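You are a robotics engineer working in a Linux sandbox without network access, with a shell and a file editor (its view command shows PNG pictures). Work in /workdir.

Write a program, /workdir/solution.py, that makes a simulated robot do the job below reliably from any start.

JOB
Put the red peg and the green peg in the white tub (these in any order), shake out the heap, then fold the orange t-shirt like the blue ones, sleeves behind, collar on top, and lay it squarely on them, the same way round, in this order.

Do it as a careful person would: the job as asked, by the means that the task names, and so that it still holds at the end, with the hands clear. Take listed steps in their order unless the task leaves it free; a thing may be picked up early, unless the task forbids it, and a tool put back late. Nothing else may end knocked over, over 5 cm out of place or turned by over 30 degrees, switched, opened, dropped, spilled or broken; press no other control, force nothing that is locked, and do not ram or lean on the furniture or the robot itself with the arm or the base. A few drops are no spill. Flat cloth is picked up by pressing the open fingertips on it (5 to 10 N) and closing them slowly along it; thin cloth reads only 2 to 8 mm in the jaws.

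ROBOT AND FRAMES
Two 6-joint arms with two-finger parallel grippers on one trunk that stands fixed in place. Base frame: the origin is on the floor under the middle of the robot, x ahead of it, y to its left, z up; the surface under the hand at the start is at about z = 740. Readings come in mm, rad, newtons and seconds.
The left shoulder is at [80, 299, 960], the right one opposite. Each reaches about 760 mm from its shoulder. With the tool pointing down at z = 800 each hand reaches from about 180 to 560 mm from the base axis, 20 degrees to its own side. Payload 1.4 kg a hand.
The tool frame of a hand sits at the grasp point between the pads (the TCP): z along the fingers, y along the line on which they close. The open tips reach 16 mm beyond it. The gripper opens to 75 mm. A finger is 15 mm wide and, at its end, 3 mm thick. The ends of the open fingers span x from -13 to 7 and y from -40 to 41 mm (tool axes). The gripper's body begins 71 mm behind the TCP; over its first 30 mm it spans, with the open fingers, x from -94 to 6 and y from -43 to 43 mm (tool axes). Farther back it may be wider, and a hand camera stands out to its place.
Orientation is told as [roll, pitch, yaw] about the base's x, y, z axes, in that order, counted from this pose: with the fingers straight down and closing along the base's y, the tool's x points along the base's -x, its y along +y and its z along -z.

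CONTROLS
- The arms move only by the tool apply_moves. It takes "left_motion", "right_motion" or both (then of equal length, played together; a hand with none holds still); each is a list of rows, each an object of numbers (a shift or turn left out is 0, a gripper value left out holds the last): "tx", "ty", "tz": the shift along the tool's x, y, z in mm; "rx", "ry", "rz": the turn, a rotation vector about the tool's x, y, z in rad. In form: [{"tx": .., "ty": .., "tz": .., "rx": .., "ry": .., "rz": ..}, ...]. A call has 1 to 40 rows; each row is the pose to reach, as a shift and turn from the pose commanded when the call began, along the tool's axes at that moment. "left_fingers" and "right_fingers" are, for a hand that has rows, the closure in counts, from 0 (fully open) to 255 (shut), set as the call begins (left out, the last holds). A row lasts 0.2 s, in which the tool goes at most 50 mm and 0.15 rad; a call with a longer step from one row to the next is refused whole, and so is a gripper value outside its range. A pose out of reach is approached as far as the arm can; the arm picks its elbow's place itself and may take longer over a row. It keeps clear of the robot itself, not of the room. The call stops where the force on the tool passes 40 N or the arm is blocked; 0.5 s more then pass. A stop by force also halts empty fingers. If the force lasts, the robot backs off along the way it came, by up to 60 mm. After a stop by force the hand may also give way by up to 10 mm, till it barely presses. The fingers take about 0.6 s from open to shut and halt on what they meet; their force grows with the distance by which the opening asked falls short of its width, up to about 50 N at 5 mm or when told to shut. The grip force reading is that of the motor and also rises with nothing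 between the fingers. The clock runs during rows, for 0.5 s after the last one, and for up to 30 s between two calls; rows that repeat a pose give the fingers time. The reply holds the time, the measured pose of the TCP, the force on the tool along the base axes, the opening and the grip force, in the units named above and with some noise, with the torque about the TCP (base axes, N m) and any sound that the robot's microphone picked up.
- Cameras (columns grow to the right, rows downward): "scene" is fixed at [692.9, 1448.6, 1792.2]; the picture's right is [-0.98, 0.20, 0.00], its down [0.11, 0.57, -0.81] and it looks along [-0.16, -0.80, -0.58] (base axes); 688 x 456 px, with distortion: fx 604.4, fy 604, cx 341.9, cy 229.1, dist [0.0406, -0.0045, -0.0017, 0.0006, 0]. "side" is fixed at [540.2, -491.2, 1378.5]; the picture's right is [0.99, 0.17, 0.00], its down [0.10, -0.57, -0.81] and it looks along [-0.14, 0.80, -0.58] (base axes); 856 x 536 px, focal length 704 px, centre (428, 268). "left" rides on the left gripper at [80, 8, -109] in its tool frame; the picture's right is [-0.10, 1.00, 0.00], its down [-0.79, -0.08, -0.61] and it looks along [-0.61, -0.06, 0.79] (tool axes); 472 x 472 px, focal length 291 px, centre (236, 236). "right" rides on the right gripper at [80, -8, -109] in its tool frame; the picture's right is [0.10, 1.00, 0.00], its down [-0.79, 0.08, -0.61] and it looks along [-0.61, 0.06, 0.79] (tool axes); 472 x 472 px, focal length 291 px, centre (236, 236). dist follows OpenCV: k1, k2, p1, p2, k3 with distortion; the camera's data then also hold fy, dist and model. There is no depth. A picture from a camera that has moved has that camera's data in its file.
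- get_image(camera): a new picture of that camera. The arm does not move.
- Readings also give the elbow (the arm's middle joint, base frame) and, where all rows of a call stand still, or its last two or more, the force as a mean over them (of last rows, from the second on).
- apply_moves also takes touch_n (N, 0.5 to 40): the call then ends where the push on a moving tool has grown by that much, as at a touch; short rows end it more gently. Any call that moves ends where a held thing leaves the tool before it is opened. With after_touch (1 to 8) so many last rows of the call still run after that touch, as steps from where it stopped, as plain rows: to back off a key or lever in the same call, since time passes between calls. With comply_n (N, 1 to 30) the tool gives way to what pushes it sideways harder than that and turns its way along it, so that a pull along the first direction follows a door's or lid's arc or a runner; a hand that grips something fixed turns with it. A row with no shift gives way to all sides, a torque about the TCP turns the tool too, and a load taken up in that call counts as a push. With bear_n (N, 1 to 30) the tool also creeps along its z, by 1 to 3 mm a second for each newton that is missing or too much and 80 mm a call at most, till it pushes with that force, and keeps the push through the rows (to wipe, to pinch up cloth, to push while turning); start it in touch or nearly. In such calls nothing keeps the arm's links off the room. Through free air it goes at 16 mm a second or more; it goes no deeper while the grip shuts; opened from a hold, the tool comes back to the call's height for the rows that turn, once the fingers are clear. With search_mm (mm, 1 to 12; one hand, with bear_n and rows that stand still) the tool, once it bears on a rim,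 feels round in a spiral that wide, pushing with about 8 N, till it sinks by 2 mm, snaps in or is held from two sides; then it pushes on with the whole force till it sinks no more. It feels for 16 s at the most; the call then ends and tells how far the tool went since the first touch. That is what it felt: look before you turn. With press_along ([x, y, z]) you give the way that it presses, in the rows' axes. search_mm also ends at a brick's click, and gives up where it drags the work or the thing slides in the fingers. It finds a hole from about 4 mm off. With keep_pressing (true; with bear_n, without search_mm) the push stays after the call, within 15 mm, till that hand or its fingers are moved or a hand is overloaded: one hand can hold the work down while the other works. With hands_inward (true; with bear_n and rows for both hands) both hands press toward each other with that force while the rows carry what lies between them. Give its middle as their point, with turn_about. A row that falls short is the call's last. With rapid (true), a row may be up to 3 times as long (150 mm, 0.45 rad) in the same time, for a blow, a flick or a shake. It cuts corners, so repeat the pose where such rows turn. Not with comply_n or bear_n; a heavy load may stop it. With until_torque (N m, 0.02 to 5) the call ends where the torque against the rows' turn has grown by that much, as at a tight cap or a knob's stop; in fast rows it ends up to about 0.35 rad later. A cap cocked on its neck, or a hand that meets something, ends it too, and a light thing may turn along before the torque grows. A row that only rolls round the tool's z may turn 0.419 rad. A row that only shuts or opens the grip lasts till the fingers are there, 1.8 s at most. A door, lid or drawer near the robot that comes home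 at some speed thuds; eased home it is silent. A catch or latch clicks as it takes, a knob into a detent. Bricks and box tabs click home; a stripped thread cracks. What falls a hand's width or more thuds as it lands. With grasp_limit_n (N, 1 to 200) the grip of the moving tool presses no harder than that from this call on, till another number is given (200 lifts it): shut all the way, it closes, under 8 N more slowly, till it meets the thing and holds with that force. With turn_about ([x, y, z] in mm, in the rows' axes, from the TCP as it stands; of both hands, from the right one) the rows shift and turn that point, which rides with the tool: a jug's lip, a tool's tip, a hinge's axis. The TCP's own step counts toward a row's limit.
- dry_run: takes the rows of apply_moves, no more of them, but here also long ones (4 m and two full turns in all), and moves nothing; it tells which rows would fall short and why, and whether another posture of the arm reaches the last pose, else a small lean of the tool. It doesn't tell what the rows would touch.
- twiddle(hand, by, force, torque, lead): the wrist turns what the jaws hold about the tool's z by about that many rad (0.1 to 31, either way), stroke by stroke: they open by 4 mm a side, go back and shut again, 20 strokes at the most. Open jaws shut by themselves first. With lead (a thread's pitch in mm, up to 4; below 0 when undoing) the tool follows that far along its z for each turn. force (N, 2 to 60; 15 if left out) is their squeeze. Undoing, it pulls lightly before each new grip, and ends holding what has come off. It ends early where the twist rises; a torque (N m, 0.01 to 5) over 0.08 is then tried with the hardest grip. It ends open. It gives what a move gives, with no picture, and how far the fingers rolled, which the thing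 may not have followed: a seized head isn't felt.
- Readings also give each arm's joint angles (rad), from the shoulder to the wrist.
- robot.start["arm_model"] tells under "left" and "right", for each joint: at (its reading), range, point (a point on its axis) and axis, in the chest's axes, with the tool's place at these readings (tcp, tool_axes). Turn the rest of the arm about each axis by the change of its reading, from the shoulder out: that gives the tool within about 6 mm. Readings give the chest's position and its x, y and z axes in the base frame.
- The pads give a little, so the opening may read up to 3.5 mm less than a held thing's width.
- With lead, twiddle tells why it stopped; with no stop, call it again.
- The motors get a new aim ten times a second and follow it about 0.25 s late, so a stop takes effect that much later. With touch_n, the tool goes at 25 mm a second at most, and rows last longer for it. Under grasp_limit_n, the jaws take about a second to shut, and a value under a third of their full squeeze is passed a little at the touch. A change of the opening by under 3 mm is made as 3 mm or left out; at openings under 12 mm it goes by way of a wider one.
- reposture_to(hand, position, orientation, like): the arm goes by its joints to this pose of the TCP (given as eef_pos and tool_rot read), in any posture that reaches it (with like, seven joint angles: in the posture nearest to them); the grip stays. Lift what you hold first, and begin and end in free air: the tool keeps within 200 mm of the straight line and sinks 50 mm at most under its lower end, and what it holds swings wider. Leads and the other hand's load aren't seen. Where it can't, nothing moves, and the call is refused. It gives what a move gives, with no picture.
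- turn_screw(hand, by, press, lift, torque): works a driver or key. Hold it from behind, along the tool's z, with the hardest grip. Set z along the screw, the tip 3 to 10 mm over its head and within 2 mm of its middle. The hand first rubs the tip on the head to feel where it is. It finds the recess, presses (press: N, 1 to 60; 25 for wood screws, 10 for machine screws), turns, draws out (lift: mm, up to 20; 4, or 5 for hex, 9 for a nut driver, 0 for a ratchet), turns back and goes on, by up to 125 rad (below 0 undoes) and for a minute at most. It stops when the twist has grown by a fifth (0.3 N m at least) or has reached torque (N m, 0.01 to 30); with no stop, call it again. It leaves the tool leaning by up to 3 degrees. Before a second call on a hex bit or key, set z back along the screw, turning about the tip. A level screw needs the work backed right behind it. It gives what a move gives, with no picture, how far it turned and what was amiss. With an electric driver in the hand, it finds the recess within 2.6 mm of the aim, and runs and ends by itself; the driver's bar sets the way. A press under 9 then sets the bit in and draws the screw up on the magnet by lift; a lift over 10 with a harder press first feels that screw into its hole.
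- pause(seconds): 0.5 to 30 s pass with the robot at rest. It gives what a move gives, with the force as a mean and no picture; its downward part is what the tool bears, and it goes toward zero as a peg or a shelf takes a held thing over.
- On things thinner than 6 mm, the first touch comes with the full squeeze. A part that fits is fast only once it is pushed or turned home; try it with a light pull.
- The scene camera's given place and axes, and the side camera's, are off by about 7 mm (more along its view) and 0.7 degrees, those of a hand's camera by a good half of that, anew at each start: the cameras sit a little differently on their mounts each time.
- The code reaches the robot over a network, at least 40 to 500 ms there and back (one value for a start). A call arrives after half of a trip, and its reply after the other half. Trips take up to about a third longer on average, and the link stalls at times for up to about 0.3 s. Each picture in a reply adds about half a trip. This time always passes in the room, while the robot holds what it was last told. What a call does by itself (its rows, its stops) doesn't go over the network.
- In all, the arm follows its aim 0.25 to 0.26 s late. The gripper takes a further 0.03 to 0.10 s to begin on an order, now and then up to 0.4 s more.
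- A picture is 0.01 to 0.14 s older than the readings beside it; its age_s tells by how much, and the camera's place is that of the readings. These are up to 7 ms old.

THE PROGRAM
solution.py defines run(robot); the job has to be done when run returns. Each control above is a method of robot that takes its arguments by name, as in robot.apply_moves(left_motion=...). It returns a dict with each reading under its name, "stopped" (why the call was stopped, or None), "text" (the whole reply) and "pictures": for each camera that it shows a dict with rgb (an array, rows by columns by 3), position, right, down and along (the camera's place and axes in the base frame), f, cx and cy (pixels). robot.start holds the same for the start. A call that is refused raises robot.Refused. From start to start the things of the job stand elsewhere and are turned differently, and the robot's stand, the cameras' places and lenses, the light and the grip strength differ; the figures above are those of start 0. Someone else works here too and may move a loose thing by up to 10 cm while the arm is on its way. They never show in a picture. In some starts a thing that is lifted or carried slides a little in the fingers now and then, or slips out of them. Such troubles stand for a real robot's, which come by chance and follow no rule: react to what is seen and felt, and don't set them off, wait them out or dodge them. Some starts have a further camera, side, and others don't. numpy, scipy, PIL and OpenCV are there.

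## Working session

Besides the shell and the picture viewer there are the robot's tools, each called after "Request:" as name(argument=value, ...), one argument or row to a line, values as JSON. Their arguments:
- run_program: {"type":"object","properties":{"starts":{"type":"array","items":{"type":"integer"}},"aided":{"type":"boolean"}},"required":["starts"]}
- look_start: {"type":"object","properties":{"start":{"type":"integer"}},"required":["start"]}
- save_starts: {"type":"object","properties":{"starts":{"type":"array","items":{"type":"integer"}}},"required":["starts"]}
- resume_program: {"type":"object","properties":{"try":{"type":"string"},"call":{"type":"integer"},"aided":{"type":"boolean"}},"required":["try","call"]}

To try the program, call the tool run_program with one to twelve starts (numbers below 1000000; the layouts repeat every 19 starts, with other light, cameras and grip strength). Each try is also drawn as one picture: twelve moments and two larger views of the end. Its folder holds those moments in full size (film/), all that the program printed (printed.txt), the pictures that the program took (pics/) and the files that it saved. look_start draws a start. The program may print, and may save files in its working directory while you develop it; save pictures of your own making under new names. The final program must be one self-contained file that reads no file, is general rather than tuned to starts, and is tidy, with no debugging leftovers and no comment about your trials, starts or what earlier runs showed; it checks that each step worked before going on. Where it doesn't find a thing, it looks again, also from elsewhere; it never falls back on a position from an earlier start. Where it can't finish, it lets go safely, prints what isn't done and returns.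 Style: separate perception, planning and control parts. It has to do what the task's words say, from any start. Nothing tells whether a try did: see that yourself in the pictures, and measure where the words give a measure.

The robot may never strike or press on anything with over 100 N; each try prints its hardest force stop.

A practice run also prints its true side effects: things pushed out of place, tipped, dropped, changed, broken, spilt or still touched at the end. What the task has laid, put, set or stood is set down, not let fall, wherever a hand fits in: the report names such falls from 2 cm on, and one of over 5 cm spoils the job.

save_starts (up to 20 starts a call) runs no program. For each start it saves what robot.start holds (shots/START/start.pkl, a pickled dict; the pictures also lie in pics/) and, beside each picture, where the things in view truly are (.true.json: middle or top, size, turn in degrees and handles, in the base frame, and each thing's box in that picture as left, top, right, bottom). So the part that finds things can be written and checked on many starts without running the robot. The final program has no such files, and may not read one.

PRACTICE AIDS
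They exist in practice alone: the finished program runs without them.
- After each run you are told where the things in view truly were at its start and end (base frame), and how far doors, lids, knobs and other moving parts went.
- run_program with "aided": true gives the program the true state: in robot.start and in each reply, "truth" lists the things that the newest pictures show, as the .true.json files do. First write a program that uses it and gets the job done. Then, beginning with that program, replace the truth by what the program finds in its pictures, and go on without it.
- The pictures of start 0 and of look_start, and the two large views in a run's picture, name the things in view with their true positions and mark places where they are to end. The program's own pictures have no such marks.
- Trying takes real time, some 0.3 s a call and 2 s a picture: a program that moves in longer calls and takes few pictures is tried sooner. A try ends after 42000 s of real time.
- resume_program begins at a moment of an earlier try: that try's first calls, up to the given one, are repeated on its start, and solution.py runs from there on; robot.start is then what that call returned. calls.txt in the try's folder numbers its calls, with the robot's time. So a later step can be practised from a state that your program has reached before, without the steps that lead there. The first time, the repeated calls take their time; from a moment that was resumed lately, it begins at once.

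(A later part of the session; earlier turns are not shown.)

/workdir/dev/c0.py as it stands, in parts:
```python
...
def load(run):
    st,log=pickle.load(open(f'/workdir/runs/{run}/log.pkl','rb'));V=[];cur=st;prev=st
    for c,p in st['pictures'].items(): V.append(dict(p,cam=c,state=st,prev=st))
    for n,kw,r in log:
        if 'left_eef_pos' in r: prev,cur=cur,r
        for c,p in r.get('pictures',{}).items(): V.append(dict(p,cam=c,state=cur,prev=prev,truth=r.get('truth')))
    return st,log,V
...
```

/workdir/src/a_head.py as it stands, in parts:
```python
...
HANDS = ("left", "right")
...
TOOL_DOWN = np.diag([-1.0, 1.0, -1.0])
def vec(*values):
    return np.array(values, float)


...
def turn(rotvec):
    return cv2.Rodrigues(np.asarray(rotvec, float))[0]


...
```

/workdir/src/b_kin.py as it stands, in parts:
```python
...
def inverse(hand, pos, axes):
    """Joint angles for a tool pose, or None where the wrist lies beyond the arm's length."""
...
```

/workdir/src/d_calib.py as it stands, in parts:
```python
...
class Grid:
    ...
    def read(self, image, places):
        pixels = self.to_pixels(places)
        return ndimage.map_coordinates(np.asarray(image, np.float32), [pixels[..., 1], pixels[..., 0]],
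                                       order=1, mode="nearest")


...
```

```bash
cd /workdir && ls -la . src dev runs && cat src/a_head.py src/b_kin.py src/c_view.py
```

```text
.:
total 44
drwxr-xr-x  9 agent agent 4096 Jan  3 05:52 .
drwxr-xr-x 22 root  root  4096 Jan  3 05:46 ..
drwxr-xr-x  2 agent agent 4096 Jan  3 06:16 dev
drwxr-xr-x  2 agent agent 4096 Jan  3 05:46 pics
drwxr-xr-x 16 agent agent 4096 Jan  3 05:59 runs
drwxr-xr-x 22 agent agent 4096 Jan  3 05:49 shots
-rw-r--r--  1 agent agent 6059 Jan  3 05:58 solution.py
drwxr-xr-x  2 agent agent 4096 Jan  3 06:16 src
drwxr-xr-x  3 agent agent 4096 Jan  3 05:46 start0
drwxr-xr-x  2 agent agent 4096 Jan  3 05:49 view

dev:
total 84
drwxr-xr-x 2 agent agent 4096 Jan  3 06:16 .
drwxr-xr-x 9 agent agent 4096 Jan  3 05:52 ..
-rw-r--r-- 1 agent agent 7897 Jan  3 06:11 ba.py
-rw-r--r-- 1 agent agent 1064 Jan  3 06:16 c0.py
-rw-r--r-- 1 agent agent 1174 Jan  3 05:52 e1.py
-rw-r--r-- 1 agent agent 1041 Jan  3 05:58 e2.py
-rw-r--r-- 1 agent agent  691 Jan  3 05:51 kin0.py
-rw-r--r-- 1 agent agent  859 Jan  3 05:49 mont.py
-rw-r--r-- 1 agent agent 1457 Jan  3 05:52 rig0.py
-rw-r--r-- 1 agent agent 1110 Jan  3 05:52 t1.py
-rw-r--r-- 1 agent agent 1558 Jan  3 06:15 t10.py
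-rw-r--r-- 1 agent agent 1072 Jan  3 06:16 t11.py
-rw-r--r-- 1 agent agent 1341 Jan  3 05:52 t2.py
-rw-r--r-- 1 agent agent  661 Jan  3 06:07 t3.py
-rw-r--r-- 1 agent agent  887 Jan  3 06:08 t4.py
-rw-r--r-- 1 agent agent 1214 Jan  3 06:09 t5.py
-rw-r--r-- 1 agent agent  878 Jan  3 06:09 t6.py
-rw-r--r-- 1 agent agent  889 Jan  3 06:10 t7.py
-rw-r--r-- 1 agent agent  689 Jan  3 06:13 t8.py
-rw-r--r-- 1 agent agent 1349 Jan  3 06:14 t9.py

runs:
total 64
drwxr-xr-x 16 agent agent 4096 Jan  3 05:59 .
drwxr-xr-x  9 agent agent 4096 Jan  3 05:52 ..
drwxr-xr-x  3 agent agent 4096 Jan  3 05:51 002_start7
drwxr-xr-x  4 agent agent 4096 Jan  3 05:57 003_start7
drwxr-xr-x  4 agent agent 4096 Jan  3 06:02 004_start0
drwxr-xr-x  4 agent agent 4096 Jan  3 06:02 004_start1
drwxr-xr-x  4 agent agent 4096 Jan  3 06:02 004_start10
drwxr-xr-x  4 agent agent 4096 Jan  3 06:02 004_start11
drwxr-xr-x  4 agent agent 4096 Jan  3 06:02 004_start12
drwxr-xr-x  4 agent agent 4096 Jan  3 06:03 004_start2
drwxr-xr-x  4 agent agent 4096 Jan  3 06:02 004_start3
drwxr-xr-x  4 agent agent 4096 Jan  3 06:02 004_start4
drwxr-xr-x  4 agent agent 4096 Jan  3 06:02 004_start5
drwxr-xr-x  4 agent agent 4096 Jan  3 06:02 004_start6
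drwxr-xr-x  4 agent agent 4096 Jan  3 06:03 004_start8
drwxr-xr-x  4 agent agent 4096 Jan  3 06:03 004_start9

src:
total 36
drwxr-xr-x 2 agent agent  4096 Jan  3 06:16 .
drwxr-xr-x 9 agent agent  4096 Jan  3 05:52 ..
-rw-r--r-- 1 agent agent   657 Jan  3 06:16 a_head.py
-rw-r--r-- 1 agent agent  4052 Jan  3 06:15 b_kin.py
-rw-r--r-- 1 agent agent  3969 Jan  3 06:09 c_view.py
-rw-r--r-- 1 agent agent 13616 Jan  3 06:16 d_calib.py
import itertools

import cv2
import numpy as np
from scipy import ndimage, optimize
from scipy.spatial.transform import Rotation

HANDS = ("left", "right")
SIDE = {"left": 1.0, "right": -1.0}
OTHER = {"left": "right", "right": "left"}
UP = np.array([0.0, 0.0, 1.0])
TOOL_DOWN = np.diag([-1.0, 1.0, -1.0])


def vec(*values):
    return np.array(values, float)


def unit(v):
    return np.asarray(v, float) / (np.linalg.norm(v) + 1e-12)


def turn(rotvec):
    return cv2.Rodrigues(np.asarray(rotvec, float))[0]


def rotvec_of(matrix):
    return Rotation.from_matrix(matrix).as_rotvec()


def wrap(angle):
    return (angle + np.pi) % (2 * np.pi) - np.pi


# ---------------------------------------------------------------- arm geometry
BASE = {hand: vec(60.0, 300.0 * SIDE[hand], 960.0) for hand in HANDS}
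SHOULDER_OUT, UPPER_ARM, FOREARM, FOREARM_RISE, WRIST_LINK = 20.0, 264.0, 245.0, 60.0, 74.0
WRIST_TO_TCP = vec(44.0, 0.0, 166.3)
TOOL_AHEAD = np.array([[0.0, 0.0, 1.0], [0.0, 1.0, 0.0], [-1.0, 0.0, 0.0]])
JOINT_LOW = vec(-2.58, -1.535, 0.035, -1.535, 0.035, -2.059)
JOINT_HIGH = vec(3.01, 2.059, 3.054, 1.535, 3.106, 2.059)
HAND_SPHERES = np.array([[-3, -18, 0, 16], [-3, 18, 0, 16], [-10, -22, -40, 26], [-10, 22, -40, 26],
                         [-18, -25, -85, 32], [-18, 25, -85, 32], [-70, -25, -85, 32], [-70, 25, -85, 32],
                         [-44, 0, -125, 36], [25, 0, -125, 16], [55, 0, -120, 16], [85, 0, -115, 24]], float)


def rot_x(a):
    c, s = np.cos(a), np.sin(a)
    return np.array([[1, 0, 0], [0, c, -s], [0, s, c]])


def rot_y(a):
    c, s = np.cos(a), np.sin(a)
    return np.array([[c, 0, s], [0, 1, 0], [-s, 0, c]])


def rot_z(a):
    c, s = np.cos(a), np.sin(a)
    return np.array([[c, -s, 0], [s, c, 0], [0, 0, 1]])


def attitude(yaw, lean=0.0, roll=0.0):
    """Tool axes: fingers lean from straight down toward the heading yaw, then roll about them."""
    return rot_z(yaw) @ rot_y(-lean) @ TOOL_DOWN @ rot_z(roll)


def links(hand, q):
    """The shoulder, elbow, wrist bend, wrist centre, wrist motor and TCP, and the tool's axes."""
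    s = SIDE[hand]
    heading = rot_z(-s * q[0])
    fore = heading @ rot_y(q[1] + q[2] - np.pi / 2)
    last = fore @ rot_y(q[3])
    axes = last @ rot_z(s * (q[4] - np.pi / 2)) @ rot_x(-s * q[5]) @ TOOL_AHEAD
    shoulder = BASE[hand] + heading[:, 0] * SHOULDER_OUT
    elbow = shoulder + heading @ vec(np.sin(q[1]), 0, np.cos(q[1])) * UPPER_ARM
    bend = elbow + fore @ vec(FOREARM, 0, FOREARM_RISE)
    wrist = bend + last[:, 0] * WRIST_LINK
    return (shoulder, elbow, bend, wrist, wrist + last[:, 2] * 70, wrist + axes @ WRIST_TO_TCP), axes


def forward(hand, q):
    points, axes = links(hand, q)
    return points[-1], axes


def inverse(hand, pos, axes):
    """Joint angles for a tool pose, or None where the wrist lies beyond the arm's length."""
    s = SIDE[hand]
    wrist = pos - axes @ WRIST_TO_TCP - BASE[hand]
    heading = np.arctan2(wrist[1], wrist[0])
    local = rot_z(-heading) @ axes @ TOOL_AHEAD.T
    pitch = np.arctan2(-local[2, 0], local[0, 0])
    swing = np.arcsin(np.clip(local[1, 0], -1, 1))
    roll = np.arctan2(-local[1, 2], local[1, 1])
    out = np.hypot(wrist[0], wrist[1]) - SHOULDER_OUT - WRIST_LINK * np.cos(pitch)
    rise = wrist[2] + WRIST_LINK * np.sin(pitch)
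    fore = np.hypot(FOREARM, FOREARM_RISE)
    cos_bend = (out ** 2 + rise ** 2 - UPPER_ARM ** 2 - fore ** 2) / (2 * UPPER_ARM * fore)
    if abs(cos_bend) > 1:
        return None
    bend = np.arccos(cos_bend)
    shoulder = np.arctan2(out, rise) - np.arctan2(fore * np.sin(bend), UPPER_ARM + fore * cos_bend)
    elbow = bend + np.arctan2(FOREARM_RISE, FOREARM)
    return vec(-s * heading, shoulder, elbow, pitch - shoulder - elbow + np.pi / 2,
               np.pi / 2 + s * swing, -s * roll)


def joint_room(q):
    """How far the nearest joint is from its stop, in rad; negative out of reach."""
    if q is None:
        return -1.0
    stretch = q[2] - np.arctan2(FOREARM_RISE, FOREARM) - 0.25
    return min((q - JOINT_LOW).min(), (JOINT_HIGH - q).min(), stretch)


def hull_spheres(hand, q):
    """Rows of x, y, z and radius that enclose the arm."""
    (shoulder, elbow, bend, wrist, motor, tcp), axes = links(hand, q)
    chain = np.vstack([np.linspace(shoulder, elbow, 5), np.linspace(elbow, bend, 6)[1:] + 15 * UP, bend, wrist, motor])
    return np.vstack([np.c_[chain, [45] * 10 + [45, 38, 42]],
                      np.c_[tcp + HAND_SPHERES[:, :3] @ axes.T, HAND_SPHERES[:, 3]]])


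def arm_gap(q_left, q_right):
    a, b = hull_spheres("left", q_left), hull_spheres("right", q_right)
    return (np.linalg.norm(a[:, None, :3] - b[None, :, :3], axis=-1) - a[:, None, 3] - b[None, :, 3]).min()


# ---------------------------------------------------------------- perception: pictures
TABLE_Z = 740.0


def disc(radius):
    return cv2.getStructuringElement(cv2.MORPH_ELLIPSE, (2 * radius + 1, 2 * radius + 1))


def grow(mask, radius):
    return cv2.dilate(mask.astype(np.uint8), disc(radius)) > 0


def shrink(mask, radius):
    return cv2.erode(mask.astype(np.uint8), disc(radius)) > 0


def blur(image, sigma):
    return cv2.GaussianBlur(image.astype(np.float32), (0, 0), sigma)


def blobs(mask, least=1):
    """The connected parts of a mask, largest first."""
    _, labels, stats, _ = cv2.connectedComponentsWithStats(mask.astype(np.uint8))
    order = np.argsort(-stats[1:, cv2.CC_STAT_AREA])[:12] + 1
    return [labels == i for i in order if stats[i, cv2.CC_STAT_AREA] >= least]


def pixels_of(mask):
    return np.argwhere(mask)[:, ::-1].astype(float)


class View:
    """A picture with its camera. The rows of axes are the picture's right, down and along."""

    def __init__(self, camera, picture):
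        self.camera = camera
        self.rgb = np.asarray(picture["rgb"], np.uint8)
        self.position = np.array(picture["position"], float)
        u, _, vt = np.linalg.svd(np.array([picture[k] for k in ("right", "down", "along")], float))
        self.axes = u @ vt
        self.focal = vec(picture["f"], picture.get("fy", picture["f"]))
        self.centre = vec(picture["cx"], picture["cy"]) - 0.5
        self.dist = None if picture.get("dist") is None else np.array(picture["dist"], float)
        self.hidden = np.zeros(self.rgb.shape[:2], bool)

    def project(self, points):
        local = (np.asarray(points) - self.position) @ self.axes.T
        xy = local[..., :2] / np.maximum(local[..., 2:], 1e-3)
        if self.dist is not None:
            k1, k2, p1, p2, k3 = self.dist[:5]
            x, y = np.clip(xy[..., 0], -3, 3), np.clip(xy[..., 1], -3, 3)
            r2 = np.minimum(x * x + y * y, 1.5)
            gain = 1 + r2 * (k1 + r2 * (k2 + r2 * k3))
            xy = np.stack([x * gain + 2 * p1 * x * y + p2 * (r2 + 2 * x * x),
                           y * gain + p1 * (r2 + 2 * y * y) + 2 * p2 * x * y], -1)
        return np.clip(xy * self.focal + self.centre, -1e4, 1e4)

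    def local_rays(self, pixels):
        xy = (np.asarray(pixels, float) - self.centre) / self.focal
        if self.dist is not None:
            xy = cv2.undistortPoints(xy.reshape(-1, 1, 2), np.eye(3), self.dist).reshape(xy.shape)
        return np.concatenate([xy, np.ones_like(xy[..., :1])], -1)

    def on_level(self, pixels, z):
        rays = self.local_rays(pixels) @ self.axes
        return self.position + rays * ((z - self.position[2]) / np.minimum(rays[..., 2:], -1e-3))

    def sample(self, image, points, outside=0):
        """The values of a picture-sized array where a 2-d array of points shows."""
        uv = self.project(points).astype(np.float32)
        return cv2.remap(image.astype(np.float32), uv[..., 0], uv[..., 1], cv2.INTER_LINEAR,
                         borderValue=(outside,) * 3)

    def colours(self):
        return Colours(self.rgb)


class Colours:
    """Colour classes from log ratios of the channels, which light and exposure hardly change."""

    def __init__(self, rgb):
        smooth = blur(rgb, 0.8)
        logs = np.log(smooth + 4)
        rg, gb = logs[..., 0] - logs[..., 1], logs[..., 1] - logs[..., 2]
        self.rg, self.gb, self.light = rg, gb, smooth.max(-1)
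        lit = self.light > 28
        self.red = (rg > 0.55) & (gb < 0.42 * rg) & lit
        self.orange = (rg > 0.41) & (gb > 0.3 * rg) & lit
        self.yellow = (gb > 0.62) & (gb > 0.42 + 0.75 * rg) & (rg > -0.08) & (self.light > 60)
        self.green = (rg < -0.25) & (gb > 0.42) & lit
        self.blue = (rg < -0.16) & (gb < -0.12) & (self.light > 15)
        self.wood = (rg > 0.05) & (rg < 0.33) & (gb > 0.11) & (gb < 0.48) & (self.light > 45)
        self.grey = (np.abs(rg) < 0.14) & (np.abs(gb) < 0.14)
```

```bash
cd /workdir && cat src/d_calib.py && cat dev/rig0.py dev/e2.py dev/c0.py dev/mont.py
```

```text
# ---------------------------------------------------------------- perception: where the hands truly are
TIP = vec(1.0, 0.0, 16.0)
SEEN_TIP, SEEN_TIP_SPAN = vec(6.0, 0.0, 14.5), 78.6
CAMERA_PLACE = {"left": vec(80.8, 6.9, -109.6), "right": vec(80.9, -7.9, -109.2)}
CAMERA_AXES = {hand: Rotation.from_matrix([[-0.0976 * s, 0.9952, 0.0], [-0.7868, -0.0772 * s, -0.6124],
                                           [-0.6094, -0.0596 * s, 0.7906]]).as_matrix() for hand, s in SIDE.items()}


class ArmModel:
    """What lies between an arm's readings and its true pose: joint offsets, a shift and the camera's seat."""

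    def __init__(self, hand):
        self.hand = hand
        self.offsets = np.zeros(6)
        self.shift = np.zeros(3)
        self.camera_place = CAMERA_PLACE[hand]
        self.hidden = None

    def pose(self, q):
        tcp, axes = forward(self.hand, q + self.offsets)
        return tcp + self.shift + axes @ TIP, axes

    def joints(self, tip, axes):
        q = inverse(self.hand, tip - self.shift - axes @ TIP, axes)
        return None if q is None else q - self.offsets

    def camera_pose(self, q):
        tcp, axes = forward(self.hand, q + self.offsets)
        return tcp + self.shift + axes @ self.camera_place, CAMERA_AXES[self.hand] @ axes.T

    def view(self, picture, q):
        view = View(self.hand, picture)
        axes = view.axes.T @ CAMERA_AXES[self.hand]
        exact = inverse(self.hand, view.position - axes @ CAMERA_PLACE[self.hand], axes)
        view.joints = exact if exact is not None and np.abs(exact - q).max() < 0.2 else q
        self.correct(view)
        return view

    def correct(self, view, play=0.0):
        view.position, view.axes = self.camera_pose(view.joints + play)
        if self.hidden is not None:
            view.hidden = self.hidden

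    def find_fingers(self, views):
        """The open fingers are what stays dark in all pictures; their tips tell where the camera sits."""
        light = np.percentile([view.rgb.max(-1) for view in views], 75, axis=0)
        level = (np.median(light[170:260, 200:270]) + np.percentile(light[230:300, 90:380], 12)) / 2
        dark = grow(shrink(light < level, 1), 1)
        dark[:165] = False
        dark[345:] = True
        dark = np.maximum.accumulate(blobs(dark)[0], axis=0)
        self.hidden = grow(dark, 3)
        tips = []
        for column in (110, 270):
            finger = pixels_of(dark[:, column:column + 90])
            top = finger[:, 1].min()
            tips.append((finger[finger[:, 1] <= top + 2, 0].mean() + column, top))
        rays = views[0].local_rays(tips) @ CAMERA_AXES[self.hand]
        rays /= rays[:, 2:]
        place = SEEN_TIP - rays.mean(0) * SEEN_TIP_SPAN / (rays[1, 1] - rays[0, 1])
        if np.linalg.norm(place - CAMERA_PLACE[self.hand]) < 22:
            self.camera_place = place


class Grid:
    """A level raster seen from above: rows run toward the robot, columns to its right."""

    def __init__(self, x_range, y_range, step, z):
        self.step, self.corner = step, vec(x_range[1], y_range[1])
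        x, y = np.meshgrid(np.arange(x_range[1], x_range[0], -step), np.arange(y_range[1], y_range[0], -step),
                           indexing="ij")
        self.points = np.stack([x, y, np.full(x.shape, z)], -1).astype(np.float32)
        self.shape = x.shape

    def to_table(self, pixels):
        return self.corner - np.asarray(pixels, float)[..., ::-1] * self.step

    def to_pixels(self, places):
        return ((self.corner - np.asarray(places, float)[..., :2]) / self.step)[..., ::-1]

    def fill(self, polygon):
        mask = np.zeros(self.shape, np.uint8)
        return cv2.fillPoly(mask, [np.round(self.to_pixels(polygon) * 16).astype(np.int32)], 1, shift=4) > 0

    def read(self, image, places):
        pixels = self.to_pixels(places)
        return ndimage.map_coordinates(np.asarray(image, np.float32), [pixels[..., 1], pixels[..., 0]],
                                       order=1, mode="nearest")


def outline_of(mask):
    contours = cv2.findContours(mask.astype(np.uint8), cv2.RETR_EXTERNAL, cv2.CHAIN_APPROX_NONE)[0]
    return max(contours, key=cv2.contourArea)[:, 0].astype(float)


def whole_things(view, mask, z, areas):
    """Convex outlines, on the level z, of the parts of a mask that show whole and have an area in the range."""
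    rim = grow(view.hidden, 2)
    rim[:2] = rim[-2:] = rim[:, :2] = rim[:, -2:] = True
    found = []
    for part in blobs(shrink(grow(mask, 2), 2) & ~view.hidden, 15):
        hull = cv2.convexHull(view.on_level(outline_of(part), z)[:, :2].astype(np.float32))[:, 0]
        x, y = hull.mean(0)
        if not (part & rim).any() and areas[0] < cv2.contourArea(hull) < areas[1] and 170 < x < 760 and abs(y) < 620:
            found.append(hull)
    return found


class Calibration:
    """Fits both arm models so that all hand pictures agree, first on the things, then on the table's grain."""

    OFFSET_SPREAD = vec(0.004, 0.003, 0.003, 0.06, 0.06, 0.06)
    PLAY_SPREAD = vec(0.003, 0.0015, 0.0015, 0.003, 0.003, 0.003)
    TIP_SPREAD = 6.0
    PATCH = 20

    def __init__(self, models, views):
        self.models, self.views = models, views
        self.play = np.zeros((len(views), 6))
        self.grid = Grid((150, 820), (-560, 450), 2.0, TABLE_Z)

    def run(self):
        """Returns the share of grain patches that agree in the end."""
        for hand, model in self.models.items():
            model.find_fingers([view for view in self.views if view.camera == hand])
        self.place_views()
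        things = []
        for _ in range(2):
            things = self.thing_pairs()
            self.adjust(things)
        agree = 0.0
        for reach in (14, 7, 4):
            grain = self.grain_pairs(reach)
            errors = self.adjust(things + grain)[len(things):]
            agree = float(np.mean(errors < 2.0)) if grain else 0.0
        return agree

    def place_views(self):
        for view, play in zip(self.views, self.play):
            self.models[view.camera].correct(view, play)

    def ray(self, index, point):
        return self.views[index].axes @ (point - self.views[index].position)

    def thing_pairs(self):
        seen = {}
        for index, view in enumerate(self.views):
            colours = view.colours()
            heap = grow(shrink((colours.orange | colours.yellow) & (colours.light > 50), 2), 2)
            kinds = ((colours.red, 10, (500, 4000), 3), (colours.green, 10, (500, 4000), 3),
                     (heap, 35, (15e3, 9e4), 12), (colours.blue, 32, (3e4, 9e4), 8))
            for kind, (mask, height, areas, spread) in enumerate(kinds):
                for hull in whole_things(view, mask, TABLE_Z + height, areas)[:1]:
                    point = vec(*cv2.minAreaRect(hull)[0], TABLE_Z + height)
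                    seen.setdefault((kind, point[2], spread), []).append((index, self.ray(index, point)))
        return [(a, b, ray_a, ray_b, z, np.eye(2) / (spread * np.sqrt(len(sights))))
                for (_, z, spread), sights in seen.items() for a, ray_a in sights for b, ray_b in sights if a < b]

    def grain(self, view):
        colours, points = view.colours(), self.grid.points
        bare = shrink(grow(colours.wood, 1) & ~view.hidden & (colours.light < 250), 5)
        away = points - view.position
        sharp = (away ** 2).sum(-1) / np.abs(away[..., 2]) < 4.0 * view.focal[0]
        weight = ((view.sample(bare, points) > 0.99) & sharp).astype(np.float32)

        def smooth(image, along, across):
            spread = {"ksize": (0, 0), "sigmaX": along, "sigmaY": across}
            return cv2.GaussianBlur(image * weight, **spread) / (cv2.GaussianBlur(weight, **spread) + 1e-4)

        shade = view.sample(np.log(view.rgb.mean(-1) + 5), points)
        detail = smooth(shade, 1.5, 1.0) - smooth(shade, 7, 7)
        return np.clip(detail - 0.8 * smooth(detail, 10, 0.3), -0.025, 0.025) * weight, weight > 0

    def grain_pairs(self, reach):
        grains = [self.grain(view) for view in self.views]
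        half, wide = self.PATCH, self.PATCH + reach
        pairs = []
        for row in range(wide, self.grid.shape[0] - wide, 28):
            for col in range(wide, self.grid.shape[1] - wide, 28):
                patch = np.s_[row - half:row + half + 1, col - half:col + half + 1]
                window = np.s_[row - wide:row + wide + 1, col - wide:col + wide + 1]
                seeing = [i for i, (_, valid) in enumerate(grains) if valid[patch].mean() > 0.8]
                for a, b in itertools.combinations(seeing, 2):
                    peak = self.peak(cv2.matchTemplate(grains[b][0][window], grains[a][0][patch], cv2.TM_CCORR_NORMED))
                    if peak:
                        point = self.grid.points[row, col]
                        match = point - self.grid.step * vec(*(peak[0] - reach), 0)
                        pairs.append((a, b, self.ray(a, point), self.ray(b, match), TABLE_Z, peak[1]))
        return pairs

    @staticmethod
    def peak(scores):
        """The place of a clear best score, and a weight matrix from how sharp it is."""
        _, best, _, (j, i) = cv2.minMaxLoc(scores)
        if best < 0.55 or min(i, j) == 0 or max(i, j) == len(scores) - 1:
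            return None
        s = scores[i - 1:i + 2, j - 1:j + 2].astype(float)
        mixed = (s[0, 2] + s[2, 0] - s[0, 0] - s[2, 2]) / 4
        curve = np.array([[2 * best - s[0, 1] - s[2, 1], mixed], [mixed, 2 * best - s[1, 0] - s[1, 2]]])
        if np.linalg.det(curve) < 1e-7:
            return None
        place = vec(i, j) + np.linalg.solve(curve, vec(s[2, 1] - s[0, 1], s[1, 2] - s[1, 0]) / 2)
        return place, np.linalg.cholesky(curve / (1.02 - best)).T

    def adjust(self, pairs):
        """Robust least squares over the models and each picture's joint play; returns each pair's error."""
        if not pairs:
            return np.zeros(0)
        first, second, rays_a, rays_b, levels, weights = (np.array(column) for column in zip(*pairs))
        size = 18 + self.play.size
        for _ in range(8):
            poses = [self.nudged_poses(index) for index in range(len(self.views))]
            places, frames = np.array([p for p, _ in poses]), np.array([a for _, a in poses])
            a, height_a = self.landing(places[first], frames[first], rays_a, levels)
            b, height_b = self.landing(places[second], frames[second], rays_b, levels)
            height = height_a[:, :1] + height_b[:, :1]
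            # Misses are scaled by the cameras' height, or shrinking the whole scene would lessen them.
            by_a = (a - b[:, :1]) * (height / (height_a + height_b[:, :1]))[..., None] @ weights.transpose(0, 2, 1)
            by_b = (a[:, :1] - b) * (height / (height_a[:, :1] + height_b))[..., None] @ weights.transpose(0, 2, 1)
            miss = by_a[:, 0]
            errors = np.linalg.norm(miss, axis=1)
            scaled = errors / max(2 * np.percentile(errors, 35), 1.0)
            trust = 1 / np.sqrt(1 + scaled ** 2) / (1 + (scaled / 4) ** 2)
            slopes = np.zeros((len(pairs), size, 2))
            each = np.arange(len(pairs))[:, None]
            start = np.array([9 * HANDS.index(view.camera) for view in self.views])
            for index, nudged in ((first, by_a), (second, by_b)):
                slope = (nudged[:, 1:] - nudged[:, :1]) * 1e5 * trust[:, None, None]
                slopes[each, start[index, None] + np.arange(9)] += slope
                slopes[each, 18 + 6 * index[:, None] + np.arange(6)] += slope[:, :6]
            prior_slopes, prior_miss = self.priors(size)
            slopes = np.vstack([slopes.transpose(0, 2, 1).reshape(-1, size), prior_slopes])
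            miss = np.r_[(miss * trust[:, None]).ravel(), prior_miss]
            step = -np.linalg.solve(slopes.T @ slopes, slopes.T @ miss)
            for model, change in zip(self.models.values(), step[:18].reshape(2, 9)):
                model.offsets, model.shift = model.offsets + change[:6], model.shift + change[6:]
            self.play += step[18:].reshape(-1, 6)
        self.place_views()
        return errors

    def nudged_poses(self, index):
        view = self.views[index]
        nudges = np.vstack([np.zeros(9), 1e-5 * np.eye(9)])
        poses = [self.models[view.camera].camera_pose(view.joints + self.play[index] + n[:6]) for n in nudges]
        return np.array([p for p, _ in poses]) + nudges[:, 6:], np.array([a for _, a in poses])

    @staticmethod
    def landing(places, frames, rays, levels):
        ways = np.einsum("mi,mnij->mnj", rays, frames)
        heights = places[..., 2] - levels[:, None]
        return places[..., :2] - ways[..., :2] * (heights / ways[..., 2])[..., None], heights

    def priors(self, size):
        slopes, miss = np.zeros((size, size)), np.zeros(size)
        for at, (hand, model) in zip((0, 9), self.models.items()):
            slopes[at:at + 6, at:at + 6] = np.diag(1 / self.OFFSET_SPREAD)
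            miss[at:at + 6] = model.offsets / self.OFFSET_SPREAD
            working = vec(420, 230 * SIDE[hand], 850)
            q = inverse(hand, working, TOOL_DOWN) + model.offsets
            tcp = forward(hand, q)[0]
            lever = np.array([forward(hand, q + n)[0] - tcp for n in 1e-5 * np.eye(6)]).T * 1e5
            slopes[at + 6:at + 9, at:at + 9] = np.c_[lever, np.eye(3)] / self.TIP_SPREAD
            miss[at + 6:at + 9] = (tcp + model.shift - working) / self.TIP_SPREAD
        slopes[18:, 18:] = np.diag(np.tile(1 / self.PLAY_SPREAD, len(self.views)))
        miss[18:] = (self.play / self.PLAY_SPREAD).ravel()
        return slopes, miss

import pickle, os
class Rig:
    def __init__(s, robot):
        s.robot=robot; s.state=robot.start; s.log=[]
    def pose(s,h):
        return np.array(s.state[h+'_eef_pos']), Rotation.from_euler('xyz',s.state[h+'_tool_rot']).as_matrix()@TOOL_DOWN
    def call(s,name,**kw):
        t=time.time(); r=getattr(s.robot,name)(**kw)
        if 'left_eef_pos' in r: s.state=r
        print('CALL',len(s.log),name,'real %.1f'%(time.time()-t),'clock',r.get('clock'),r.get('stopped'),list(r.get('pictures',{})),flush=True)
        s.log.append((name,kw,r)); return r
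    def go(s,goals,step=40,grip=None,hold=0,**kw):
        n=1;rel={}
        for h,(p,R) in goals.items():
            p0,R0=s.pose(h); d=R0.T@(p-p0); w=rotvec_of(R0.T@R); rel[h]=(d,w)
            n=max(n,int(np.ceil(np.linalg.norm(d)/step)),int(np.ceil(np.linalg.norm(w)/0.14)))
        for h,(d,w) in rel.items():
            kw[h+'_motion']=[dict(zip(('tx','ty','tz','rx','ry','rz'),map(float,np.r_[d,w]*min(k+1,n)/n))) for k in range(n+hold)]
            if grip is not None: kw[h+'_fingers']=grip
        r=s.call('apply_moves',**kw)
        for h,(p,R) in goals.items():
            p0,R0=s.pose(h); print('   ',h,np.round(p0),'err',np.round(p0-p,1),np.round(rotvec_of(R0@R.T),3),'F',r[h+'_force'],'w',r[h+'_width'],r[h+'_finger_force'])
        return r
    def pic(s,c): return s.call('get_image',camera=c)
    def save(s):
        pickle.dump((s.robot.start,s.log),open('log.pkl','wb'))

def run(robot):
    g=Rig(robot); D=np.radians
    print('T0',time.time())
    try:
        views=[((330,200,1010),-20,0,0),((400,200,1000),-90,0,0),((430,160,940),-20,0,0),((450,300,1000),-40,0,0),((420,300,1000),45,0,0),((330,250,1130),0,28,0),((350,170,1130),-35,28,0),((330,170,1130),-50,28,-60),((330,200,1130),-10,28,60),((330,150,900),-10,25,0),((430,270,860),0,0,0),((330,200,1010),-20,0,0)]
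        for k,(p,yaw,lean,roll) in enumerate(views):
            r=g.go({h:(vec(p[0],p[1]*SIDE[h],p[2]),attitude(D(yaw)*SIDE[h],D(lean),D(roll)*SIDE[h])) for h in HANDS},hold=1)
            for h in HANDS: r=g.pic(h)
            if k in (2,10): g.pic('scene')
        print('T1',time.time())
        g.go({'left':(vec(280,300,1000),attitude(0,0)),'right':(vec(540,-40,900),attitude(0.5,0.7))})
        sh=[t for t in robot.start['truth'] if 'orange' in t['name']][0]
        c=np.array(sh['centre'])
        g.go({'right':(vec(c[0],c[1],785),attitude(0.5,0.6))},step=30,hold=4)
        print('T2',time.time())
    finally:
        g.save()
for f in ('a_head','b_kin'): exec(open(f'/workdir/src/{f}.py').read())
import pickle,json,sys
sys.path.insert(0,'/workdir/dev');from mont import mont
np.set_printoptions(precision=2,suppress=True,linewidth=200)
def proj(p,P):
    R=np.array([p['right'],p['down'],p['along']]);c=(P-p['position'])@R.T
    z=np.maximum(c[...,2],1);x=c[...,0]/z;y=c[...,1]/z
    if 'dist' in p:
        k1,k2,p1,p2,k3=p['dist'];r2=np.minimum(x*x+y*y,2);g=1+k1*r2+k2*r2**2
        x,y=x*g+2*p1*x*y+p2*(r2+2*x*x),y*g+p1*(r2+2*y*y)+2*p2*x*y
    return np.stack([p['cx']+p['f']*x,p['cy']+p.get('fy',p['f'])*y],-1)
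def load(run):
    st,log=pickle.load(open(f'/workdir/runs/{run}/log.pkl','rb'));V=[];cur=st;prev=st
    for c,p in st['pictures'].items(): V.append(dict(p,cam=c,state=st,prev=st))
    for n,kw,r in log:
        if 'left_eef_pos' in r: prev,cur=cur,r
        for c,p in r.get('pictures',{}).items(): V.append(dict(p,cam=c,state=cur,prev=prev,truth=r.get('truth')))
    return st,log,V
exec(open('/workdir/src/c_view.py').read())
exec(open('/workdir/src/d_calib.py').read())
import cv2,numpy as np,sys
def mont(ims,cols,w=None,h=None,labels=None):
    w=w or max(i.shape[1] for i in ims); h=h or max(i.shape[0] for i in ims)
    rows=(len(ims)+cols-1)//cols
    M=np.zeros((rows*h,cols*w,3),np.uint8)
    for k,i in enumerate(ims):
        s=min(w/i.shape[1],h/i.shape[0])
        j=cv2.resize(i,(int(i.shape[1]*s),int(i.shape[0]*s)),interpolation=cv2.INTER_AREA if s<1 else cv2.INTER_CUBIC)
        if labels: cv2.putText(j,str(labels[k]),(4,16),0,0.5,(0,255,255),1,cv2.LINE_AA)
        r,c=divmod(k,cols); M[r*h:r*h+j.shape[0],c*w:c*w+j.shape[1]]=j
    return M
if __name__=='__main__':
    out,cols,w,h=sys.argv[1],int(sys.argv[2]),int(sys.argv[3]),int(sys.argv[4])
    fs=sys.argv[5:]
    cv2.imwrite(out,mont([cv2.imread(f) for f in fs],cols,w,h,['/'.join(f.split('/')[-3:]).replace('/pics','').replace('.png','') for f in fs]))
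```

View /workdir/start0/pics/000_side.png

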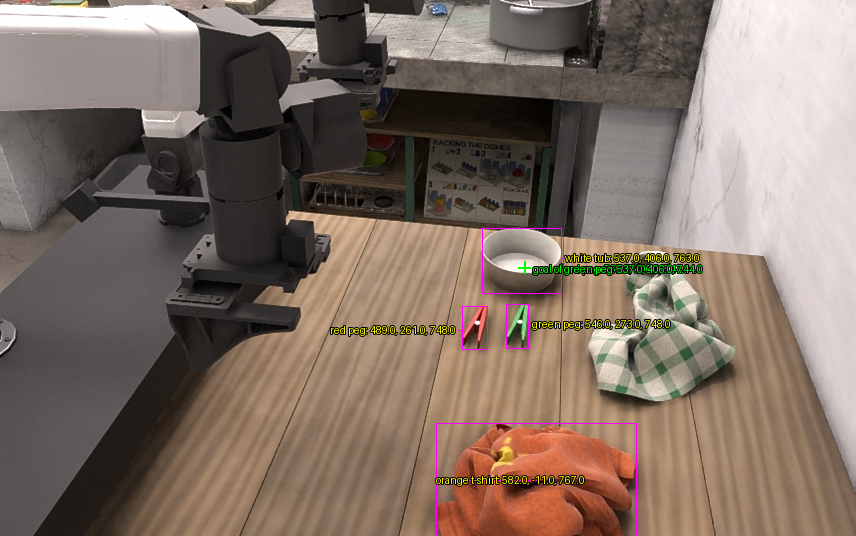

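```bash
cd /workdir && ls runs/003_start7 runs/003_start7/film runs/003_start7/pics | head -80; cat runs/003_start7/calls.txt | cut -c1-200 | head -40; cat shots/7/pics/*scene*.true.json | head -150
```

```text
runs/003_start7:
calls.txt
film
film.png
log.pkl
pics
printed.txt
solution.py

runs/003_start7/film:
00_0s.png
01_5s.png
02_5s.png
03_13s.png
04_20s.png
05_20s.png
06_27s.png
07_27s.png
08_34s.png
09_38s.png
10_38s.png
11_40s.png

runs/003_start7/pics:
000_left.json
000_left.png
000_right.json
000_right.png
000_scene.json
000_scene.png
000_side.json
000_side.png
002_left.json
002_left.png
003_right.json
003_right.png
005_left.json
005_left.png
007_right.json
007_right.png
009_left.json
009_left.png
010_right.json
010_right.png
013_left.json
013_left.png
014_right.json
014_right.png
016_left.json
016_left.png
017_right.json
017_right.png
020_left.json
020_left.png
021_right.json
021_right.png
023_left.json
023_left.png
024_right.json
024_right.png
028_right.json
028_right.png
032_scene.json
032_scene.png
033_side.json
033_side.png
034_left.json
034_left.png
1 1.9 s apply_moves
2 2.3 s get_image
3 2.9 s get_image
4 4.8 s apply_moves
5 5.2 s get_image
6 5.8 s get_image
7 8.2 s apply_moves
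8 8.6 s get_image
9 9.2 s get_image
10 13.1 s apply_moves
11 13.6 s get_image
12 14.2 s get_image
13 16.7 s apply_moves
14 17.1 s get_image
15 17.7 s get_image
16 20.0 s apply_moves
17 20.4 s get_image
18 21.1 s get_image
19 23.2 s apply_moves
20 23.7 s get_image
21 24.3 s get_image
22 26.8 s apply_moves
23 29.4 s apply_moves
24 29.9 s get_image
25 33.6 s apply_moves
26 37.4 s apply_moves
27 37.8 s get_image
28 38.5 s get_image
29 39.1 s get_image
30 39.7 s dry_run
{"time_s": 0.0, "things": [{"name": "red peg", "centre": [514.0, 251.0, 748.0], "size": [76.0, 24.0, 16.0], "yaw": -89.0, "tilt": 0, "foot_top_z": [740.0, 756.0], "box": [304, 276, 325, 310]}, {"name": "peg tub", "top": [509.0, 434.0, 744.0], "size": [76.0, 76.0], "yaw": -78.0}, {"name": "green peg", "centre": [578.0, 283.0, 748.0], "size": [76.0, 24.0, 16.0], "yaw": -80.0, "tilt": 0, "foot_top_z": [740.0, 756.0], "box": [279, 299, 304, 333]}, {"name": "orange t-shirt", "centre": [598.0, -19.0, 770.0], "corners": [[599.0, 89.0, 751.0], [484.0, -59.0, 748.0], [588.0, -113.0, 741.0], [686.0, -5.0, 749.0]], "top_z": 838.0, "own_corners": [[590.0, 52.0, 742.0], [596.0, -3.0, 741.0], [496.0, -55.0, 741.0], [673.0, 41.0, 741.0]], "lies_open": 0.2, "neck": [571.0, -104.0, 745.0], "box": [206, 179, 283, 257]}, {"name": "white tub", "centre": [509.0, 434.0, 763.0], "size": [120.0, 117.0, 45.0], "yaw": -78.0, "tilt": 0, "foot_top_z": [740.0, 785.0], "box": [324, 331, 388, 399]}]}
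```

View /workdir/runs/003_start7/film.png

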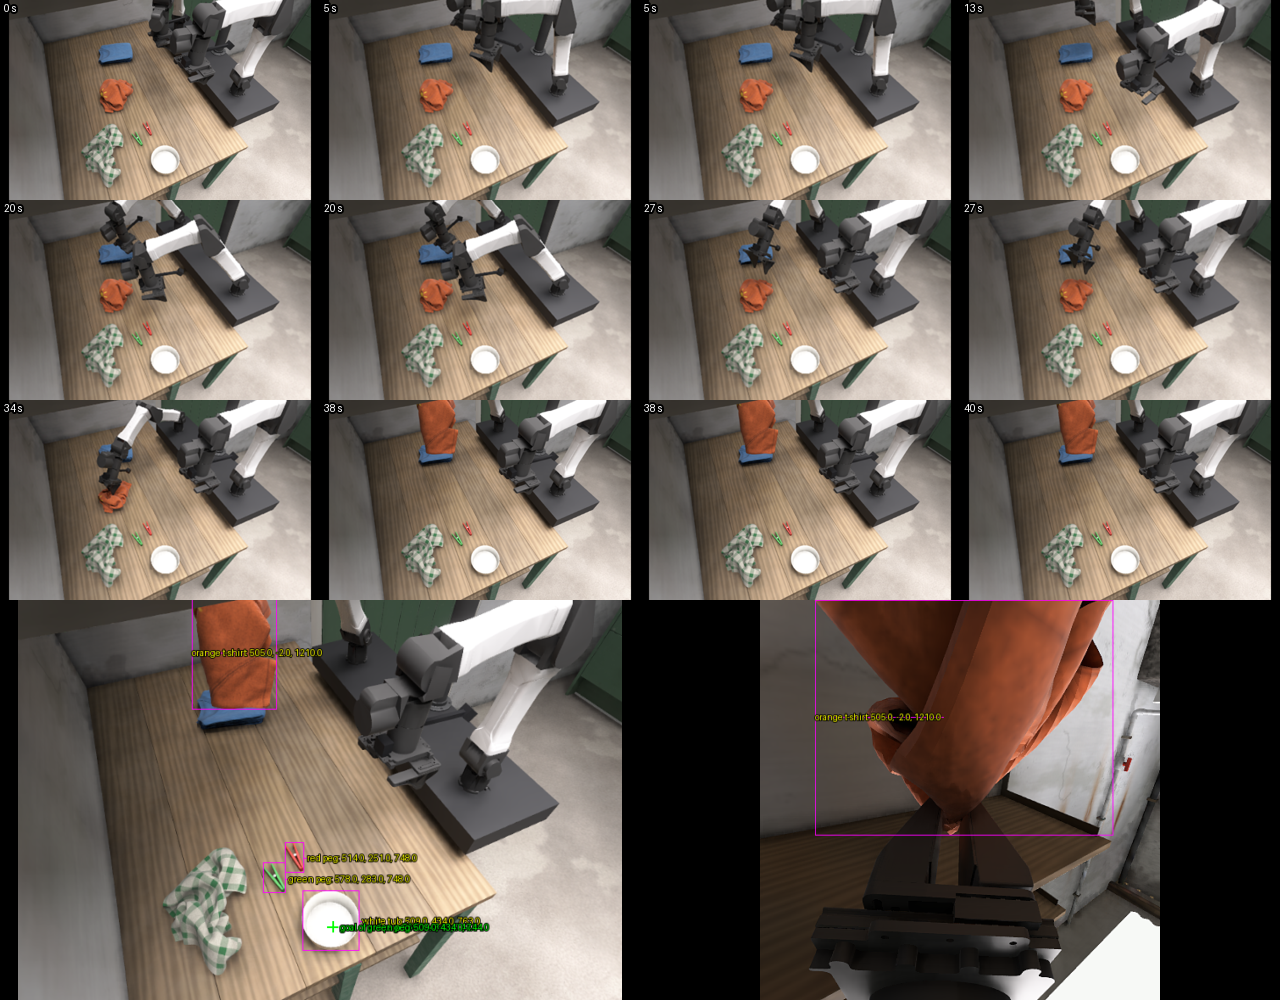

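View /workdir/start0/pics/000_scene.png

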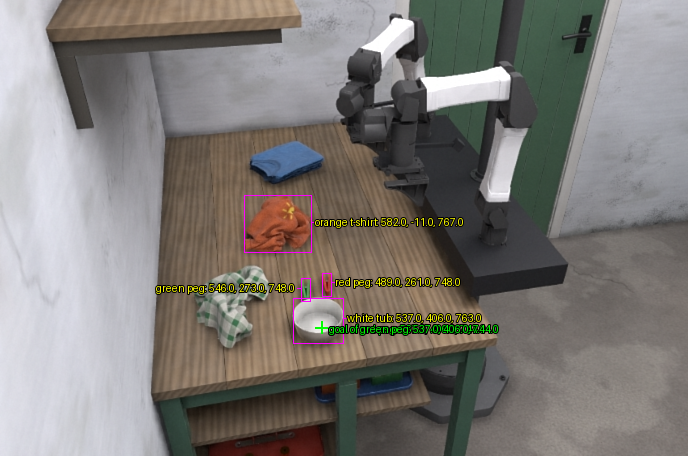

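```bash
cd /workdir && cat > dev/t12.py <<'E'
exec(open('/workdir/dev/c0.py').read())
np.set_printoptions(precision=1,suppress=True,linewidth=200)
for run in ('004_start0','004_start3'):
  st,log,V=load(run)
  for h in HANDS:
    p=np.array(st[h+'_eef_pos']);R=Rotation.from_euler('xyz',st[h+'_tool_rot']).as_matrix()@TOOL_DOWN
    qp=inverse(h,p,R)
    print(run,h)
    for n,kw,r in log:
        if n!='apply_moves' or h+'_motion' not in kw: continue
        row=kw[h+'_motion'][-1]
        p=p+R@vec(row['tx'],row['ty'],row['tz']);R=R@turn([row['rx'],row['ry'],row['rz']])
        q=inverse(h,p,R); qm=np.delete(r[h+'_joint angles'],2)
        print(np.array(r[h+'_eef_pos'])-p,'dq mrad',(qm-q)*1e3,'move',np.round((q-qp)*1e3).astype(int),r[h+'_force'],'short' in r['text'])
        qp=q
print(log[0][2]['text']); print([r['text'] for n,kw,r in log if 'short' in r['text']][0])
E
python3 dev/t12.py
```

```text
004_start0 left
[-2.3  1.5  0.1] dq mrad [-5.  -7.8  9.7  1.5 -1.8  7.1] move [ 290  279 -266  -11    2  -57] [-3.6, 1.5, -2.7] False
[-2.2  2.6  1.7] dq mrad [-5.6 -9.9  8.   2.2 -2.   8.3] move [   52   157  -169     8     2 -1182] [-4.5, 2.5, -2.5] False
[-1.8 -1.1  3.4] dq mrad [ 2.5 -5.9 -4.6  9.4 -2.7 -6.6] move [ -38  308 -229  -75    1 1182] [-3.6, 0.3, -0.6] False
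[ -5.6 -29.3 -20.1] dq mrad [ 64.6 -21.8 119.  -89.4  -0.  130.7] move [-303  -38 -173  212    0 -627] [-7.8, 0.8, -4.7] True
[ 11.6 -50.2 -38.5] dq mrad [ 223.    60.1   62.9 -110.7    6.8 -748.3] move [-214  -92   54   28   -7 1193] [-0.2, 0.2, -2.2] TrueTraceback (most recent call last):
  File "/workdir/dev/t12.py", line 14, in <module>
    print(np.array(r[h+'_eef_pos'])-p,'dq mrad',(qm-q)*1e3,'move',np.round((q-qp)*1e3).astype(int),r[h+'_force'],'short' in r['text'])
                                                 ~~^~
TypeError: unsupported operand type(s) for -: 'float' and 'NoneType'
```

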